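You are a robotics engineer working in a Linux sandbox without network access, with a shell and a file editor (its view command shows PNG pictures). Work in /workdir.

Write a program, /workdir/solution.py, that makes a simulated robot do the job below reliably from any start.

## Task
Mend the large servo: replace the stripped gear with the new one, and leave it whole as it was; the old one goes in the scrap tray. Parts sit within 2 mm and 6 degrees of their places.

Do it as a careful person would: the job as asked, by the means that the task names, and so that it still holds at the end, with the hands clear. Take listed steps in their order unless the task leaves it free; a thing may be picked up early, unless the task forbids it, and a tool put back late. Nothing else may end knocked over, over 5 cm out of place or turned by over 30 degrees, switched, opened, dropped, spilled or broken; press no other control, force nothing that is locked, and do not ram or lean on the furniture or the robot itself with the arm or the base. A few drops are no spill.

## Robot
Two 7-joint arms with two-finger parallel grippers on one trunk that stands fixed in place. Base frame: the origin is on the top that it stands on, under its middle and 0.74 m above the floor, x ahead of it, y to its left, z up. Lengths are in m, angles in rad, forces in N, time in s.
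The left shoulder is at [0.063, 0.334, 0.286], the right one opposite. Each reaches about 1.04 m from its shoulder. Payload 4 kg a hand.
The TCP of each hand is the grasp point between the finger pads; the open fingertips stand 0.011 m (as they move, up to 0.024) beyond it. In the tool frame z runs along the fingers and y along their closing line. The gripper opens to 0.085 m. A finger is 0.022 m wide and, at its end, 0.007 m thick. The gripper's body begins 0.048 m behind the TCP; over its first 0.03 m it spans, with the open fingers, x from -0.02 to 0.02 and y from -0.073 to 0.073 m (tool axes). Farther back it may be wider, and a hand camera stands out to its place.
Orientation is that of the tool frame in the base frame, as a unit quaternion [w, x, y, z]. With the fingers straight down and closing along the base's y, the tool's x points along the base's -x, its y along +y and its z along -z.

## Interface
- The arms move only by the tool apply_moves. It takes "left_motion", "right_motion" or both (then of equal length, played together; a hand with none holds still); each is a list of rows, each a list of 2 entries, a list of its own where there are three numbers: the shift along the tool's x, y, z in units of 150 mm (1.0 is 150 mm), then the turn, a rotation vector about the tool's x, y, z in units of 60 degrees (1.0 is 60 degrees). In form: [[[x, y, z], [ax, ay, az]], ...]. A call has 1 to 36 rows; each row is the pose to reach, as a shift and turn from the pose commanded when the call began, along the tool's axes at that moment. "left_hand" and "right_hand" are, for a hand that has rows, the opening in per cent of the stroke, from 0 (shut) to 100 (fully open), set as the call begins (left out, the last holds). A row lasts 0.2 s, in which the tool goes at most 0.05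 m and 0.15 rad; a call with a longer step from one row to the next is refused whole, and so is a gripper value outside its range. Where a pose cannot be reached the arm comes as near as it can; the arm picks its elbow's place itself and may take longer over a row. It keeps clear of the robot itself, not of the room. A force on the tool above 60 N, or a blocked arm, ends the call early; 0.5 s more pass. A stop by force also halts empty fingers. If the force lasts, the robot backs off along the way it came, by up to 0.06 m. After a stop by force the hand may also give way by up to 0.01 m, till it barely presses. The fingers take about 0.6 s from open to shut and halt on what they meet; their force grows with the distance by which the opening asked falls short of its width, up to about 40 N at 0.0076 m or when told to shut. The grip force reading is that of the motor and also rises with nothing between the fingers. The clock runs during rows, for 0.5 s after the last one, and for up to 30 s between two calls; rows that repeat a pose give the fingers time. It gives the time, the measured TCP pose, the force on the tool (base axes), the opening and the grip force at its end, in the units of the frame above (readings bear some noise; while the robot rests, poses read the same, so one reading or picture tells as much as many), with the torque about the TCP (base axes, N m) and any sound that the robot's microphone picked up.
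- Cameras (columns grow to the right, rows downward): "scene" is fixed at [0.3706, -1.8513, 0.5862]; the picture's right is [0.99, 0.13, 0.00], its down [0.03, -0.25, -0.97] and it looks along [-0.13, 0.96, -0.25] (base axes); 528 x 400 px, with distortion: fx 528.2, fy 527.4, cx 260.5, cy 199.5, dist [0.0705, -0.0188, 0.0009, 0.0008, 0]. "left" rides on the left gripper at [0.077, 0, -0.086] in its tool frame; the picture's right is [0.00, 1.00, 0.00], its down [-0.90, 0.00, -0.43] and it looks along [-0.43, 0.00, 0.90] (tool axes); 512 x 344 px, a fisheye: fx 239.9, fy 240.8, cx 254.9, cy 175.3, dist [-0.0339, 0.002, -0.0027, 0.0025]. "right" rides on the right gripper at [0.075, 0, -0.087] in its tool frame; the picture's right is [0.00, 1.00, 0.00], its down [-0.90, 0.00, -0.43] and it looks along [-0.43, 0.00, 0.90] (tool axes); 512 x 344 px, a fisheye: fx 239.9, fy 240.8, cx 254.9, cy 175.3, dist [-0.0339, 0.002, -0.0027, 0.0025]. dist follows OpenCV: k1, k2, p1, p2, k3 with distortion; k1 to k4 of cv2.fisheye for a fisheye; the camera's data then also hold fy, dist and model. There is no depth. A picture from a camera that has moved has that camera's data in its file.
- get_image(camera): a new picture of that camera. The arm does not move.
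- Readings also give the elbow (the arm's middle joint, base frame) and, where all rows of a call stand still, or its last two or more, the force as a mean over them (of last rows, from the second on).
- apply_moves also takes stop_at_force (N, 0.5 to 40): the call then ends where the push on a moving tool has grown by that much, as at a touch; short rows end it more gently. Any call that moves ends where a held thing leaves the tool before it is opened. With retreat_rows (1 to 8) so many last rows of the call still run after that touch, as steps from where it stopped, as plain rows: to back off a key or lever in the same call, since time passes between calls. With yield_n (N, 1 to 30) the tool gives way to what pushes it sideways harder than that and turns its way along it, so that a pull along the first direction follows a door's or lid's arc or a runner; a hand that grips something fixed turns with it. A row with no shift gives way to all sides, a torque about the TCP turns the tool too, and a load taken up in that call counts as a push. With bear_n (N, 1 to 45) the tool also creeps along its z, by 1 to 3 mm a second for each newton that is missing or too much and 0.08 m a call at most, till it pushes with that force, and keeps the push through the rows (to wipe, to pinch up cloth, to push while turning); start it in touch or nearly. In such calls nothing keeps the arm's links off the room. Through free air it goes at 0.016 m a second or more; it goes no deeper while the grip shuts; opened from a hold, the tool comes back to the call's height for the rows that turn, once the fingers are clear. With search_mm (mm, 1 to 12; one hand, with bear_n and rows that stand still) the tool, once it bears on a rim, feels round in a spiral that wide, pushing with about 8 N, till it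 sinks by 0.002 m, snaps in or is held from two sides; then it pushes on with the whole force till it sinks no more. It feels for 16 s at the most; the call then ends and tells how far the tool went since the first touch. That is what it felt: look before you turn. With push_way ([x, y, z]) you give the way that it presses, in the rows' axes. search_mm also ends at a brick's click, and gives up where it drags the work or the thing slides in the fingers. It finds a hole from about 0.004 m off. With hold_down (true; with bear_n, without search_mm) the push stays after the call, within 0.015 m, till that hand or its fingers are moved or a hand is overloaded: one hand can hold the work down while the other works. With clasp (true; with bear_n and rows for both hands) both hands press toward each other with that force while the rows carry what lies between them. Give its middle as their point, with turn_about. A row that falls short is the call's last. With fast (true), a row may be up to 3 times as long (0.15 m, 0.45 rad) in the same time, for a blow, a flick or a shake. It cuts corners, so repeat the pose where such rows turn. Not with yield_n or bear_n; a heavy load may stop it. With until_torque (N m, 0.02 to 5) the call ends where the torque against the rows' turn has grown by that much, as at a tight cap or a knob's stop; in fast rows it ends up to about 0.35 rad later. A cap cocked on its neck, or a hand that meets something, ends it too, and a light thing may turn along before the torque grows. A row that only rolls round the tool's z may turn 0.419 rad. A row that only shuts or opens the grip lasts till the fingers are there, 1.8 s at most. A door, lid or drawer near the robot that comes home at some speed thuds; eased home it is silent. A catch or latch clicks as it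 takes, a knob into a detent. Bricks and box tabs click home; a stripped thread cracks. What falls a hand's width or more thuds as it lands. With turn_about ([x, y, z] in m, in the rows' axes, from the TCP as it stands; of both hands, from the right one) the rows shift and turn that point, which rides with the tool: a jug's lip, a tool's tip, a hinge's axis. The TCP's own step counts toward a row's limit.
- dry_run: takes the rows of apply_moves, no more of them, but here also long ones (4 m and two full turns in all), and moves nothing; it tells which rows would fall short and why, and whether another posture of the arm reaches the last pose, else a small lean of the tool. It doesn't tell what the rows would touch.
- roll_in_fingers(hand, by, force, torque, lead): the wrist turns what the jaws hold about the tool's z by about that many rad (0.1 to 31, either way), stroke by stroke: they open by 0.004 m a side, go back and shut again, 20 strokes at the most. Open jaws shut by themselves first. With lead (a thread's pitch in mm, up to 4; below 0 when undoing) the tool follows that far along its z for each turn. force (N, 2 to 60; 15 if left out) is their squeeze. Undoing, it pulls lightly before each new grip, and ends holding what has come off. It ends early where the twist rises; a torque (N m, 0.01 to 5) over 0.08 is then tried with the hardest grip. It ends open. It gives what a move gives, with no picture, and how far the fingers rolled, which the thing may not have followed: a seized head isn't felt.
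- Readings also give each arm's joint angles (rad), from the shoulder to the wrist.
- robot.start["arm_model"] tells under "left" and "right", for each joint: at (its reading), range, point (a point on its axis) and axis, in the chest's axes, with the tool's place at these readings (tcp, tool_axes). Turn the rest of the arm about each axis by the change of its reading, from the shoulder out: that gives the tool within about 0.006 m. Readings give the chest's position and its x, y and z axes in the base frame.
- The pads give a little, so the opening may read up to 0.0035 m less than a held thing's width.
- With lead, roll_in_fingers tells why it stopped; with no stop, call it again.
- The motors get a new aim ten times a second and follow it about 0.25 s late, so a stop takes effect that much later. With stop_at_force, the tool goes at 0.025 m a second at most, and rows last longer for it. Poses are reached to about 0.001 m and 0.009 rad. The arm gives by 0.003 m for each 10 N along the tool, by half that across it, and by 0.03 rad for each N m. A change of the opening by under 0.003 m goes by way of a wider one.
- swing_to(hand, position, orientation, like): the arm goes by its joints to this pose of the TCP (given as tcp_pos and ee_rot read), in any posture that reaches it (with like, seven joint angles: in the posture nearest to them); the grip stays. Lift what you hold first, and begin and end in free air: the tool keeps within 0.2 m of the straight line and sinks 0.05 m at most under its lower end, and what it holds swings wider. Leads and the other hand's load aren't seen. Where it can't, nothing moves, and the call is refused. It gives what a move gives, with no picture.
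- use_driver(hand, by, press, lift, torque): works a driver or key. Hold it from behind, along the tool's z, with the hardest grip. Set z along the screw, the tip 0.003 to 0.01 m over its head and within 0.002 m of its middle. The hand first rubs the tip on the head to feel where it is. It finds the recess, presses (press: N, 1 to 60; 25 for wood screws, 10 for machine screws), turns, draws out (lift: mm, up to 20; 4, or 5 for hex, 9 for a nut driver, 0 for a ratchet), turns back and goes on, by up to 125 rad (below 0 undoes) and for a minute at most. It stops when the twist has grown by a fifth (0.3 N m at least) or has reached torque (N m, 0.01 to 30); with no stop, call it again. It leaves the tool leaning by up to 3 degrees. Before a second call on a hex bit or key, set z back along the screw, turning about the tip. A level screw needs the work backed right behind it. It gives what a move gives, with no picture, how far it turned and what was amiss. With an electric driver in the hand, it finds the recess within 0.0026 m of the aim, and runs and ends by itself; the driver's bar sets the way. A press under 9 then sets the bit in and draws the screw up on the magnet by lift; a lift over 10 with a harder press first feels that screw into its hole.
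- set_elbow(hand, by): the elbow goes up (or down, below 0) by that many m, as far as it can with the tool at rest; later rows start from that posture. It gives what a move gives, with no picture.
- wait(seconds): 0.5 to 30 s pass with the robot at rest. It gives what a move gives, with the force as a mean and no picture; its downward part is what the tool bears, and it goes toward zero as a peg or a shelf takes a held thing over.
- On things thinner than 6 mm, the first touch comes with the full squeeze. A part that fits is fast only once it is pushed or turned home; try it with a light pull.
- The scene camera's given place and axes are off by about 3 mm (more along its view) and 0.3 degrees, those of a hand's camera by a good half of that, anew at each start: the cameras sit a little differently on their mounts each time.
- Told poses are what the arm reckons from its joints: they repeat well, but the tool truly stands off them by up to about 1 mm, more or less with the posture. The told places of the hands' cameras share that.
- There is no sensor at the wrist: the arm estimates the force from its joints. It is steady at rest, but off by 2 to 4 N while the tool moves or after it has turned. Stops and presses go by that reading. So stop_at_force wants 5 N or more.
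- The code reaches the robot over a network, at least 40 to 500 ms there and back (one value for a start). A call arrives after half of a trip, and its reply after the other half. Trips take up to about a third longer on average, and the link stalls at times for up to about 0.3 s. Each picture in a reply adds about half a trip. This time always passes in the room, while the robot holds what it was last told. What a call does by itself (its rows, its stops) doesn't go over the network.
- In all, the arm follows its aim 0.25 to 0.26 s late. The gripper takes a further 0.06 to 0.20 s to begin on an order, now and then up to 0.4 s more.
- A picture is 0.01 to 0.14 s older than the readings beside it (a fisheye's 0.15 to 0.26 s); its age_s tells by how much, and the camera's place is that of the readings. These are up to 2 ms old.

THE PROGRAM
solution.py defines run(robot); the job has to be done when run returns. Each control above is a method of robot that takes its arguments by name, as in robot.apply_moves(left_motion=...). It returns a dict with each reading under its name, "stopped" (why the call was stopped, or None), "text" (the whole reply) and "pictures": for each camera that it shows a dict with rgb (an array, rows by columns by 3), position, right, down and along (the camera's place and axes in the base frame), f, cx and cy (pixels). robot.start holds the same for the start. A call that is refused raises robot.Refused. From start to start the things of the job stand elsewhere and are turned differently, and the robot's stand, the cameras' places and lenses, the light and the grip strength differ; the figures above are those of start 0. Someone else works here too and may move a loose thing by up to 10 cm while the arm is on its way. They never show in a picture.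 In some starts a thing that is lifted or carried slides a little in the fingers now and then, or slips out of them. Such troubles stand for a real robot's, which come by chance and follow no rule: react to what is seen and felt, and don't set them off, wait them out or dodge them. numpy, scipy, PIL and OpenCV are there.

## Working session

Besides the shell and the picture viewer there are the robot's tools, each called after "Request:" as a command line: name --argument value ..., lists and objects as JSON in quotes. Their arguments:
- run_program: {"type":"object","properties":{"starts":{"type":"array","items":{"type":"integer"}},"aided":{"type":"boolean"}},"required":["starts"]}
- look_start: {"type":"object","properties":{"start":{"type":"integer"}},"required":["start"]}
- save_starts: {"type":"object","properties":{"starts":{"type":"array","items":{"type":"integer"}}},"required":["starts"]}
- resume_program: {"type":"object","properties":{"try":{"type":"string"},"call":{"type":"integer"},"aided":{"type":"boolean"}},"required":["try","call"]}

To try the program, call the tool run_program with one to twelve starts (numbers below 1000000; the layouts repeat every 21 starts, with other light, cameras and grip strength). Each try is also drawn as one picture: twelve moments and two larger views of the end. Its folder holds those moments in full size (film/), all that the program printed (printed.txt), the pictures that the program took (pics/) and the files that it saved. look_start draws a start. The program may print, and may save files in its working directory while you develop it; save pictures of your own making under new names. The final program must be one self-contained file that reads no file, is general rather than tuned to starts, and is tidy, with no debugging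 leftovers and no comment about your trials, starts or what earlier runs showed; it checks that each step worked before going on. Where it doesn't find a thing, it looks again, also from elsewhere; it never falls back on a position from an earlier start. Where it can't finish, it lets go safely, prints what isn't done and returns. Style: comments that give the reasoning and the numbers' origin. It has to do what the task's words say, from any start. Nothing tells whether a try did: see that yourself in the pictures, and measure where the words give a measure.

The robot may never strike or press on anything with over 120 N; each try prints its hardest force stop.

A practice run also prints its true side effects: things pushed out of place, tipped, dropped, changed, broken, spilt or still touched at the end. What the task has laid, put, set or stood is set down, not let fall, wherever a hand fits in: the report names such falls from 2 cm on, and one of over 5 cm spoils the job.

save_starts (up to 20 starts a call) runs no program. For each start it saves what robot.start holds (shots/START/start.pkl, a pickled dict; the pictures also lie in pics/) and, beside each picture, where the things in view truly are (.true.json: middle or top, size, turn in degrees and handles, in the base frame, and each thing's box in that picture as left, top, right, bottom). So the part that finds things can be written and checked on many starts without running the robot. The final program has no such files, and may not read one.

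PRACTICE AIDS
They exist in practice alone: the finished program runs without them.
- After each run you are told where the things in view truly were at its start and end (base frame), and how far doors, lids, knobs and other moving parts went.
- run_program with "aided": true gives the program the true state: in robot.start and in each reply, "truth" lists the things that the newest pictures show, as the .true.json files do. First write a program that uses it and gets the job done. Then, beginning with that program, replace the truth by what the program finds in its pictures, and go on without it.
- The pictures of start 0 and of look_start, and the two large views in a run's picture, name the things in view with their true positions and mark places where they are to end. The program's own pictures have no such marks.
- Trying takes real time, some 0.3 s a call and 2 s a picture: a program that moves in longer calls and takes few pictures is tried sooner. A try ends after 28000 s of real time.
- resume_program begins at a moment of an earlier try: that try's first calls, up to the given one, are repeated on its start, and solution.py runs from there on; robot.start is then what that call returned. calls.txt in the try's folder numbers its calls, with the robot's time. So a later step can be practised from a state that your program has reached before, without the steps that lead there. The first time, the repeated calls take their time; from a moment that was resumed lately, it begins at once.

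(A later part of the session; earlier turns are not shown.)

```bash
cd /workdir && ls dev runs && wc -l dev/p*_*.py && cat dev/mk.sh dev/lg.sh dev/x_debug.py
```

```text
dev:
cam.py
e1.py
e2.py
e3.py
e4.py
e5.py
ed.py
evalgear.py
fake.py
feas.py
lg.sh
lib0.py
mk.sh
mont.py
off.py
p1_geom.py
p2_parts.py
p3_vision.py
p4_bench.py
p5_motion.py
p6_scout.py
p7_job.py
vv.py
x_debug.py
x_survey.py
x_t.py

runs:
003_start14
004_start14
005_start14
006_start14
007_start105
007_start106
008_start105
008_start106
008_start107
008_start108
008_start112
008_start116
008_start117
008_start120
009_start14
010_start106
010_start108
010_start109
010_start110
011_start106
011_start107
011_start109
011_start111
012_start111
013_start111
014_start126
014_start129
014_start137
014_start138
015_start126
015_start132
015_start137
015_start141
  106 dev/p1_geom.py
   99 dev/p2_parts.py
  261 dev/p3_vision.py
   93 dev/p4_bench.py
  349 dev/p5_motion.py
  225 dev/p6_scout.py
  394 dev/p7_job.py
 1527 total
#!/bin/bash
cd /workdir
python3 - "$@" <<'P'
import sys,glob
fs=sorted(glob.glob('dev/p[0-9]_*.py'))+sys.argv[1:]
open('solution.py','w').write('\n\n\n'.join(open(f).read().strip('\n') for f in fs)+'\n')
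P
python3 -c "import ast;ast.parse(open('/workdir/solution.py').read())"
#!/bin/bash
# lg.sh file pattern : compact log
grep -E "$2" $1 | sed -E 's/stopped in row [0-9]+ \([a-z]+ hand\): /STOP:/; s/the force on the tool ch.*/touch/; s/ +/ /g; s/\[ /[/g; s/<persist|<mend//g; s/the (left|right) tool went since the first touch/went/' | cut -c1-${3:-190}
import pickle as _pk, time as _tm, traceback as _tb, sys as _sys
_run=run
def run(robot):
    np.set_printoptions(precision=1,suppress=True,linewidth=250)
    F=open('log.txt','w'); V=[]; S=dict(n=0,truth={},t=0)
    def log(*a): print(f"[{S['n']} {S['t']:.0f}s]",*a,file=F,flush=True)
    globals()['log']=log
    class R:
        Refused=robot.Refused; start=robot.start
        def __getattr__(s,k):
            def call(**kw):
                o=getattr(robot,k)(**kw); S['n']+=1; S['t']=o.get('time',S['t'])
                if k=='get_image': S['truth']={t['name']:t for t in o.get('truth') or []}; S['raw']=o.get('truth')
                if k=='set_elbow': log('   set_elbow',o[kw['hand']+'_joint angles'],o[kw['hand']+'_tcp_pos'],[t[:200] for t in o['text'].split('\n') if not t.startswith(('left','right','chest','time'))])
                return o
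            return call
    def mm(p): return None if p is None else f"{p.p*1000} yaw {np.degrees(p.yaw):.1f} tilt {np.degrees(p.tilt):.1f}"
    def tru(n):
        t=S['truth'].get(n); return t and f"TRUE {t['centre']} z {t['foot_top_z']} yaw {t['yaw']} tilt {t['tilt']}"
    def hook(c,name,after=None,before=None):
        f=getattr(c,name)
        def g(s,*a,**k):
            if before: before(s,*a,**k)
            r=f(s,*a,**k)
            if after: after(r,s,*a,**k)
            return r
        setattr(c,name,g)
    def play(r,s,poses,opening=None,**o):
        fr=_sys._getframe(2); names=[]
        while fr and len(names)<3:
            if fr.f_code.co_name not in('g','_follow','travel_to_best'): names.append(fr.f_code.co_name)
            fr=fr.f_back
        e=np.linalg.norm(s.solve(s.measured[None])[1][0]-s.read('elbow'))
        ex=[t[:70] for t in s.reply['text'].split('\n') if t.startswith(('heard','the ','stopped'))]
        log('   ',s.name[0],'<'.join(names),len(poses),mm(s.measured),'err',(s.measured.p-s.pose.p)*1000,'F',s.read('wrist_force'),f'w {s.width*1000:.1f} elb {e*1000:.0f}',*ex)
    hook(Arm,'_play',play)
    hook(Trouble,'__init__',before=lambda s,*a: log('TROUBLE',*a, '|', [t[:200] for t in J[0].main.reply['text'].split('\n') if not t.startswith(('left','right','chest','time'))]))
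    J=[]; hook(Job,'__init__',lambda r,s,*a: J.append(s))
    def look(v,s,arm):
        P=dict(v.picture); P.update(tcp=v.tool.p,R=v.tool.R,w=arm.width,arm=arm.name,truth=S.get('raw'),mount=arm.mount,call=S['n'],part=arm.part and arm.part.name,held=arm.part and (arm.held.p,arm.held.R),
            poses={t.name:(t.pose.p,t.pose.R) for t in s.bench.things if t.pose is not None}); V.append(P)
        log('  look',len(V)-1,arm.name,*( ['holding',mm(arm.measured*arm.held),tru(arm.part.name)] if arm.part else []))
    hook(Scout,'look',look)
    hook(Scout,'best_fit',lambda r,s,v,t,*a,**k: log('  best_fit',t.name,mm(r[0]),f'match {r[1]:.2f}',tru(t.name)))
    hook(Scout,'confirm',lambda r,s,v,t,*a,**k: log('  confirm',t.name,r,mm(t.pose),'match %.2f sight %.2f'%s.views[-1].past(s.hiding(t),(t.pose or t.last_pose).apply(t.middle)[2]).agreement(t,t.pose or t.last_pose),tru(t.name)))
    hook(Scout,'find_servo',lambda r,s,t,*a: log('servo',mm(t.pose),tru('gear cover')))
    hook(Scout,'calibrate',lambda r,s,arm,t,*a: log('calibrated',arm.name,arm.mount*1000,mm(t.pose),tru('gear cover')))
    hook(Scout,'find_part',lambda r,s,t,*a,**k: log('found',t.name,mm(t.pose),tru(t.name)))
    hook(Job,'persist',before=lambda s,f,*p: log('STEP',f.__name__,*[q.name for q in p],f'cpu {_tm.process_time():.0f}'))
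    hook(Job,'insert',before=lambda s,a,p,g,*r: (s.scout.look(a),log('  insert',p.name,mm(g))))
    try: globals().get('_test',_run)(R())
    except BaseException: log(_tb.format_exc()); print(_tb.format_exc()[-600:])
    finally:
        log('END',f'cpu {_tm.process_time():.0f}'); _pk.dump(V,open('views.pkl','wb'))
```

```bash
cd /workdir && cat dev/p1_*.py dev/p2_*.py dev/p3_*.py
```

```text
"""Mend the large servo."""
import copy
import itertools

import cv2
import numpy as np
from scipy import ndimage
from scipy.spatial.transform import Rotation

# ======================================================================
# Geometry
# ======================================================================

UP = np.array([0.0, 0.0, 1.0])
FINGERS_DOWN = np.diag([1.0, -1.0, -1.0])


def unit(v):
    return v / (np.linalg.norm(v, axis=-1, keepdims=True) + 1e-12)


def wrap(angle, period=2 * np.pi):
    return (angle + period / 2) % period - period / 2


def turn(rotvec):
    return Rotation.from_rotvec(rotvec).as_matrix()


def turn_of(matrix):
    return Rotation.from_matrix(matrix).as_rotvec()


def turn_z(angle):
    return turn(np.multiply.outer(angle, UP))


def turn_y(angle):
    return turn(np.multiply.outer(angle, [0.0, 1.0, 0.0]))


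def tip_over(axis):
    """The shortest turn (a rotation vector) that takes the vertical to this axis."""
    return unit(np.cross(UP, axis)) * np.arccos(np.clip(axis[2], -1, 1))


def tool_down(yaw, lean=0.0):
    """Tool axes with the fingers down and the camera on the side that yaw names.

    A lean above 0 turns the tool about its closing line so that the camera rises.
    """
    return turn_z(yaw) @ FINGERS_DOWN @ turn_y(lean)


def combinations(*choices):
    """All combinations of the choices, as one array for each."""
    return [np.array(column) for column in zip(*itertools.product(*choices))]


def all_round(count):
    return np.arange(count) * 2 * np.pi / count


def distance_to_segment(points, a, b):
    a, b = np.asarray(a, float), np.asarray(b, float)
    along = np.clip((points - a) @ (b - a) / ((b - a) @ (b - a)), 0, 1)
    return np.linalg.norm(points - a - along[..., None] * (b - a), axis=-1)


class Pose:
    """A place p and axes R (as columns), or a whole array of them."""

    def __init__(self, p, R=np.eye(3)):
        shape = np.broadcast_shapes(np.shape(p)[:-1], np.shape(R)[:-2])
        self.p = np.broadcast_to(p, shape + (3,)).astype(float)
        self.R = np.broadcast_to(R, shape + (3, 3)).astype(float)

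    def __getitem__(self, index):
        return Pose(self.p[index], self.R[index])

    def __mul__(self, other):
        return Pose(self.apply(other.p), self.R @ other.R)

    def inverse(self):
        return Pose(-self.R.T @ self.p, self.R.T)

    def apply(self, points):
        return np.einsum("...ij,...j->...i", self.R, points) + self.p

    def shifted(self, by):
        return Pose(self.p + by, self.R)

    def raised(self, by):
        return self.shifted(np.multiply.outer(by, UP))

    @property
    def axis(self):
        return self.R[..., 2]

    @property
    def tilt(self):
        return np.arccos(np.clip(self.R[..., 2, 2], -1, 1))

    @property
    def yaw(self):
        return np.arctan2(self.R[..., 1, 0], self.R[..., 0, 0])
# ======================================================================
# The things of the job (sizes measured in the hand cameras' pictures)
# ======================================================================

def cylinder(diameter, bottom, top, x=0.0):
    angles = np.arange(24) * np.pi / 12
    rim = diameter / 2 * np.c_[np.cos(angles), np.sin(angles)] + [x, 0]
    return np.vstack([np.c_[rim, np.full(24, z)] for z in (bottom, top)])


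def box(length, width, bottom, top):
    return np.array(list(itertools.product((-length / 2, length / 2), (-width / 2, width / 2), (bottom, top))))


def rounded(length, width, radius, z):
    corners = box(length - 2 * radius, width - 2 * radius, 0, 0)[::2]
    return np.vstack([corner + cylinder(2 * radius, z, z)[:24:2] for corner in corners])


class Thing:
    """Convex pieces of one colour, in a frame at the middle of its foot.

    hub: a piece that can't be told by its colour.
    holes: those that show as dark dots, each as (x, z, diameter, +1 if it faces up or -1).
    """

    def __init__(self, name, colour, pieces, hub=np.zeros((0, 3)), holes=()):
        self.name, self.colour, self.pieces, self._holes = name, colour, pieces, holes
        self.corners = np.vstack(pieces + [hub])
        self.radius = np.hypot(*self.corners[:, :2].T).max()
        self.half_width = self.corners[:, 1].max()
        self.round = self.radius < 1.05 * self.half_width
        widest = max(pieces, key=lambda piece: piece[:, 1].max())
        self.middle = widest[:, 2].mean() * UP
        self.pose = None                 # None while it is held, or it isn't known where it lies
        self.last_pose = None
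        self.seated = False              # on the servo

    def lose(self):
        self.pose, self.last_pose, self.seated = None, self.pose, False

    @property
    def holes(self):
        """On the servo a pin or the shaft fills them."""
        return () if self.seated else self._holes

    @property
    def place(self):
        return self.pose.apply(self.middle)


class Part(Thing):
    """A part of the servo.

    seat: its foot in the servo's frame.   grip: the width at which it is held upright.
    tips: the height on it that the fingertips stay above.
    engages: how far above its seat it meets the pin or shaft that guides it.
    snaps: it has to be pressed home.
    """

    def __init__(self, name, colour, pieces, seat, grip, tips, engages, snaps=False, **shape):
        super().__init__(name, colour, pieces, **shape)
        self.seat, self.grip, self.tips, self.engages = Pose(seat), grip, tips, engages
        self.snaps = snaps


# The servo's frame lies on the bench under the cover's middle, with x toward the wheel.
OUTPUT_X, MIDDLE_X, DECK = 0.016, -0.003, 0.052
TRAY_FLOOR = 0.004


def make_parts():
    """The wheel, the cover, the output gear, the stripped gear and the new gear."""
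    middle_gear = dict(pieces=[cylinder(0.0245, 0, 0.006), cylinder(0.0105, 0.006, 0.016)],
                       holes=[(0, 0.016, 0.004, 1), (0, 0, 0.004, -1)],
                       seat=(MIDDLE_X, 0, DECK), grip=0.01, tips=0.008, engages=0.016)
    return (Part("drive wheel", "yellow", [cylinder(0.015, 0, 0.0075), cylinder(0.028, 0.0075, 0.0155)],
                 holes=[(0, 0, 0.0075, -1)],
                 seat=(OUTPUT_X, 0, 0.078), grip=0.028, tips=0.005, engages=0.008, snaps=True),
            Part("gear cover", "red", [box(0.068, 0.036, 0, 0.0235), cylinder(0.015, 0.0235, 0.026, OUTPUT_X)],
                 holes=[(OUTPUT_X, 0.026, 0.009, 1)],
                 seat=(0, 0, 0.049), grip=0.036, tips=0.007, engages=0.017, snaps=True),
            Part("output gear", "brass", [cylinder(0.0243, 0.0065, 0.0125), cylinder(0.008, 0.0125, 0.026),
                                          cylinder(0.0062, 0.026, 0.0335)],
                 hub=cylinder(0.011, 0, 0.0065), seat=(OUTPUT_X, 0, DECK), grip=0.008, tips=0.0185, engages=0.012),
            Part("stripped gear", "plain", **middle_gear),
            Part("new gear", "plain", **middle_gear))


def make_servo():
    """What stays when it is stripped down: lugs, base plate, clamps, tabs, case and pins."""
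    return Thing("servo", "blue",
                 [box(0.16, 0.023, 0, 0.006), box(0.12, 0.08, 0, 0.006), box(0.06, 0.052, 0, 0.024),
                  box(0.088, 0.028, 0.032, 0.037), box(0.068, 0.036, 0, DECK), box(0.046, 0.006, DECK, 0.068)])


def make_tray():
    return Thing("scrap tray", "steel",
                 [np.vstack([rounded(0.092, 0.072, 0.01, 0.0), rounded(0.1, 0.08, 0.01, 0.024)])])
# ======================================================================
# Seeing
# ======================================================================

# The green bench top in a picture in which white things come out grey. Each picture is
# scaled to this, which takes out the light's strength and the camera's colour cast.
BENCH_COLOUR = np.array([93.0, 118.0, 96.0], np.float32)


def ramp(value, zero, one):
    return np.clip((value - zero) / (one - zero), 0, 1)


def sample(image, pixels):
    """The image at these (..., 2) pixel places; 0 outside it."""
    grid = pixels.reshape(len(pixels), -1, 2).astype(np.float32)
    values = cv2.remap(image, grid, None, cv2.INTER_LINEAR)
    return values.reshape(pixels.shape[:-1] + image.shape[2:])


def disc(radius):
    """A round kernel with this radius in cells."""
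    span = np.arange(-int(np.ceil(radius)), int(np.ceil(radius)) + 1)
    return (np.hypot(*np.meshgrid(span, span)) <= radius).astype(np.uint8)


def blot(image, pixels):
    cv2.fillConvexPoly(image, cv2.convexHull(np.round(pixels).astype(np.int32)), 0)


class View:
    """A hand camera's picture. mount is the correction of that camera's place, in the tool frame."""

    def __init__(self, picture, tool, opening, mount, bare_points, pillars):
        self.picture, self.tool, self.mount = picture, tool, mount
        self.axes = np.array([picture["right"], picture["down"], picture["along"]], float)
        rgb = cv2.GaussianBlur(picture["rgb"].astype(np.float32), (0, 0), 0.7)
        self.seen = self._unhidden(opening, pillars)
        pixels = self.project(bare_points)
        bench = sample(rgb, pixels)[sample(self.seen, pixels) > 0.99] + 1
        if len(bench) > 20:
            # Some of these points are hidden behind things, and are less green for it.
            green = np.log(bench) @ [-0.5, 1, -0.5]
            rgb *= BENCH_COLOUR / np.median(bench[green > np.percentile(green, 80) - 0.08], axis=0)
        self.bright = rgb.mean(2) / BENCH_COLOUR.mean()
        # Ratios of the channels don't change in a shadow; the 6 keeps the grain of dark pixels down.
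        red, green, blue = cv2.split(np.log(rgb + 6))
        self.red_green, self.green_blue = red - green, green - blue
        self._likeness = {}

    @property
    def position(self):
        return self.picture["position"] + self.tool.R @ self.mount

    def scale(self, point):
        """Pixels to a metre there."""
        return self.picture["f"] / np.linalg.norm(point - self.position)

    def project(self, points):
        x, y, z = np.moveaxis((points - self.position) @ self.axes.T, -1, 0)
        aside = np.hypot(x, y) + 1e-9
        angle = np.minimum(np.arctan2(aside, z), 1.5)
        scale = angle * np.polyval(np.r_[self.picture["dist"][::-1], 1], angle ** 2) / aside
        return np.stack([self.picture["cx"] + self.picture["f"] * x * scale,
                         self.picture["cy"] + self.picture["fy"] * y * scale], -1)

    def _unhidden(self, opening, pillars):
        """1 where the picture shows the room: inside the lens's circle, and beside the fingers
        and the pillars (the trunk and the arms' feet, which are as grey as a gear)."""
        rows, columns = self.picture["rgb"].shape[:2]
        seen = np.zeros((rows, columns), np.float32)
        cv2.circle(seen, (round(self.picture["cx"]), round(self.picture["cy"])), columns // 2 - 6, 1, -1)
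        half, tip = opening / 2, finger_reach(opening)
        pad = list(itertools.product((-0.011, 0.011), (half, half + 0.007), (tip - 0.001, tip - 0.04)))
        back = list(itertools.product((-0.008, 0.008), (half, half + 0.016), (tip - 0.006, tip - 0.04)))
        links = [(x, y, z) for x in (-0.021, 0.021) for y, z in
                 ((half, tip - 0.04), (half + 0.034, tip - 0.046), (0.075, -0.06), (0.004, -0.07))]
        palm = list(itertools.product((-0.021, 0.021), (0, 0.04), (-0.046, -0.075)))
        for corners, side in itertools.product((pad, back, links, palm), (-1, 1)):
            blot(seen, self.project(self.tool.apply(np.multiply(corners, [1, side, 1]))))
        for a, b, radius in pillars:
            for centre in np.linspace(a, b, 2 + int(1.5 * np.linalg.norm(np.subtract(a, b)) / radius)):
                sight = unit(centre - self.position)
                if sight @ self.axes[2] > 0.2:
                    blot(seen, self.project(Pose(centre, turn(tip_over(sight))).apply(cylinder(2 * radius, 0, 0))))
        return cv2.erode(seen, disc(1))

    def past(self, things, level):
        """This view, less what these things hide of anything that lies at this height."""
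        view = copy.copy(self)
        view.seen = self.seen.copy()
        for thing in things:
            for corners in map(thing.pose.apply, thing.pieces):
                if corners[:, 2].max() > level and (unit(corners - self.position) @ self.axes[2]).min() > 0.1:
                    corners[:, 2] = np.maximum(corners[:, 2], level)
                    blot(view.seen, self.project(corners + 0.002 * unit(corners - corners.mean(0))))
        return view

    def likeness(self, colour):
        """From 0 to 1, how much each pixel looks like this colour. Each ramp lies halfway
        between the readings of that material and of the ones it has to be told from."""
        if colour not in self._likeness:
            rg, gb = self.red_green, self.green_blue
            green, warm = (gb - rg) / 2, rg + gb
            if colour == "bench":
                like = ramp(green, 0.08, 0.15) * ramp(np.abs(warm), 0.4, 0.3) * ramp(self.bright, 0.1, 0.2)
            elif colour == "steel":
                like = ramp(green, 0.16, 0.06) * ramp(warm, 0.55, 0.3) * ramp(warm, -0.45, -0.22)
            elif colour == "plain":     # the white and the grey plastic
                like = ramp(green, 0.17, 0.09) * ramp(warm, 0.55, 0.35) * ramp(warm, -0.25, -0.08) * ramp(self.bright, 0.1, 0.25)
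            elif colour == "red":
                like = ramp(rg, 0.2, 0.6) * ramp(gb - 0.5 * rg, 0.25, 0.0)
            elif colour == "blue":
                like = ramp(warm, -0.25, -0.45) * ramp(gb, 0.0, -0.15)
            else:   # the yellow plastic and the brass differ only in brightness
                like = ramp(gb, 0.35, 0.8) * ramp(rg - 0.5 * gb, 0.15, -0.05) * ramp(rg, -0.1, 0.05)
            self._likeness[colour] = like.astype(np.float32)
        return self._likeness[colour]

    def outline(self, thing, pose):
        """Points on the thing (base frame) that lie on its silhouette, about 2 pixels apart,
        their pixels, and the silhouette's outward normals there."""
        hulls = []
        for piece in thing.pieces:
            corners = pose.apply(piece)
            pixels = self.project(corners)
            order = cv2.convexHull(pixels.astype(np.float32), returnPoints=False)[:, 0]
            hulls.append((corners[order], pixels[order]))
        points, onward = [], []
        for corners, pixels in hulls:
            edges = np.roll(corners, -1, 0) - corners
            ends = np.r_[0, np.cumsum(np.linalg.norm(np.roll(pixels, -1, 0) - pixels, axis=1))]
            at = np.interp(np.arange(0.5, ends[-1], 2.0), ends, np.arange(len(ends)))
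            edge = at.astype(int)
            here = corners[edge] + (at - edge)[:, None] * edges[edge]
            shown, spots = np.ones(len(here), bool), self.project(here)
            for _, other in hulls:
                if other is not pixels:
                    outward = unit(np.roll(other, -1, 0) - other) @ [[0, -1], [1, 0]]
                    shown &= (spots @ outward.T - (other * outward).sum(1)).max(1) > 0.7
            points.append(here[shown])
            onward.append(edges[edge][shown])
        points, onward = np.vstack(points), np.vstack(onward)
        pixels = self.project(points)
        return points, pixels, unit(self.project(points + 0.01 * onward) - pixels) @ [[0, -1], [1, 0]]

    def edges(self, thing, pose, reach):
        """Where the thing's colour ends, within reach (m) of its silhouette: the points, how their
        pixels move outward per metre that they move, how far out the edge is, and how clear it is."""
        points, pixels, normals = self.outline(thing, pose)
        if not len(points):
            return points, points, np.zeros(0), np.zeros(0)
        span = np.ceil(reach * self.scale(pose.p)) + 3
        steps = np.arange(-span, span + 0.1, 0.5)
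        across = pixels[:, None] + steps[:, None] * normals[:, None]
        drop = -ndimage.gaussian_filter1d(sample(self.likeness(thing.colour), across), 2.0, order=1, mode="nearest")
        drop *= ndimage.minimum_filter1d(sample(self.seen, across), 5) > 0.99
        best = 1 + np.argmax((drop * (1 - 0.4 * (steps / span) ** 2))[:, 1:-1], axis=1)
        before, peak, after = (drop[np.arange(len(drop)), best + k] for k in (-1, 0, 1))
        out = steps[best] + 0.25 * np.clip((after - before) / np.maximum(2 * peak - before - after, 1e-6), -2, 2)
        # A full step in a picture blurred by a pixel falls by about 0.14 in half a pixel.
        clear = ramp(np.minimum(before, after), 0.03, 0.11) * (sample(self.seen, pixels) > 0.99)
        moves = np.stack([((self.project(points + 1e-4 * axis) - pixels) * normals).sum(1) / 1e-4
                          for axis in np.eye(3)], 1)
        return points, moves, out, clear

    def dot(self, hole, pose, reach):
        """The darkest dot within reach (m) of where a hole should show, given like two edges."""
        x, z, diameter, _ = hole
        point = pose.apply([x, 0, z])
        pixel = self.project(point)
        steps = np.arange(-1, 1.01, 0.1) * (reach * self.scale(point) + 1)
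        offsets = np.stack(np.meshgrid(steps, steps), -1).reshape(-1, 2)
        ring = self.project(pose.apply(cylinder(1.6 * diameter, z, z, x)[:24:2])) - pixel
        # A bore is a quarter to two thirds darker than all round it, which a shadow or a flank isn't.
        rim = sample(self.bright, pixel + offsets[:, None] + ring).min(1)
        depth = 1 - sample(self.bright, pixel + offsets[:, None] + 0.2 * ring).mean(1) / (rim + 0.01)
        best = np.argmax(depth)
        moves = (self.project(point + 1e-4 * np.eye(3)) - pixel).T / 1e-4
        return np.array([point, point]), moves, offsets[best], np.full(2, ramp(depth[best], 0.05, 0.22))

    def faces(self, hole, pose):
        """From 0 to 1, how well a hole shows; from over 60 degrees aside, or under 3 pixels wide, it doesn't."""
        x, z, diameter, way = hole
        point = pose.apply([x, 0, z])
        return (ramp(way * pose.axis @ unit(self.position - point), 0.5, 0.75)
                * ramp(diameter * self.scale(point), 3, 4.5) * sample(self.seen, self.project(point[None]))[0])

    def silhouette(self, thing, pose):
        inside = np.zeros(self.seen.shape, np.uint8)
        for piece in thing.pieces:
            pixels = self.project(pose.apply(piece))
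            pixels -= 0.5 * unit(pixels - pixels.mean(0))      # the filling adds half a pixel
            cv2.fillConvexPoly(inside, cv2.convexHull(np.round(16 * pixels).astype(np.int32)), 1, shift=4)
        return inside

    def agreement(self, thing, pose):
        """Overlap (0 to 1) of the silhouette with the thing's colour in and 4 mm round it,
        and the share of the silhouette that is in sight."""
        inside = self.silhouette(thing, pose)
        rim = cv2.dilate(inside, disc(min(0.004 * self.scale(pose.p) + 1, 12))) - inside
        like = self.likeness(thing.colour) * self.seen
        in_sight = (inside * self.seen).sum()
        overlap = (inside * like).sum() / (in_sight + (rim * like).sum() + 1)
        for hole in thing.holes:
            if weight := self.faces(hole, pose):
                overlap *= 1 + weight * (0.35 * self.dot(hole, pose, 0.0005)[3][0] - 0.3)
        return overlap, in_sight / (inside.sum() + 1.0)


def agreement(views, thing, pose):
    overlap, in_sight = np.array([view.agreement(thing, pose) for view in views]).T
    return overlap @ in_sight / max(in_sight.sum(), 0.3)


def fit(views, members, pose, leeway, reach=0.008, axes=np.eye(3), mount=None):
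    """Move a pose until the silhouettes of its members, (thing, pose in that frame), lie on
    the edges in the views.

    leeway: how far it may be off along and about the three axes (m, rad; 0 holds it fixed).
    mount: a camera's correction, which is then found too, in place.
    """
    leeway = np.r_[leeway, np.full(3, 0.0 if mount is None else 0.002), 0.5]
    pivot = members[0][1].apply(members[0][0].middle)
    total = np.zeros(10)       # in units of the leeway; the last is how far colours bleed outward, in pixels
    for within in np.geomspace(reach, 0.0012, 7):
        rows, misses, weights = [], [], []
        for view, (thing, offset) in itertools.product(views, members):
            # A dot counts as much as ten points on an edge, and doesn't bleed.
            clues = [(view.edges(thing, pose * offset, within), 1.0, 1.0)]
            clues += [(view.dot(hole, pose * offset, within), 10 * weight, 0.0)
                      for hole in thing.holes if (weight := view.faces(hole, pose * offset))]
            for (points, moves, out, clear), weight, bleeds in clues:
                out = out - bleeds * total[9] * leeway[9]
                own = -moves @ view.tool.R if view.mount is mount else 0 * moves
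                rows.append(np.c_[moves @ axes, np.cross(points - pose.apply(pivot), moves) @ axes,
                                  own, np.full(len(out), bleeds)])
                misses.append(out)
                weights.append(weight * clear / (1 + (out / (0.4 + 0.3 * within * np.linalg.norm(moves, axis=1))) ** 2))
        rows, misses, weights = np.vstack(rows) * leeway, np.concatenate(misses), np.concatenate(weights)
        step = np.linalg.solve(rows.T @ (weights[:, None] * rows) + np.eye(10), rows.T @ (weights * misses) - total)
        step /= max(1.0, np.linalg.norm((step * leeway)[3:6]) / 0.3)
        total += step
        step *= leeway
        R = turn(axes @ step[3:6]) @ pose.R
        pose = Pose(pose.apply(pivot) + axes @ step[:3] - R @ pivot, R)
        if mount is not None:
            mount += step[6:9]
    return pose


ON_A_LEVEL = np.array([0.02, 0.02, 0.0, 0.0, 0.0, 0.5])
UPRIGHT = np.array([0.02, 0.02, 0.02, 0.0, 0.0, 0.5])
ANY_WAY = np.array([0.02, 0.02, 0.02, 0.5, 0.5, 0.5])


def fit_thing(views, thing, pose, leeway, **options):
    found = fit(views, [(thing, Pose([0, 0, 0]))], pose, leeway, **options)
    if thing.round:     # a silhouette doesn't show its turn, so that stays as it was
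        found.R = pose.R @ turn(tip_over(pose.R.T @ found.axis))
    return found
```

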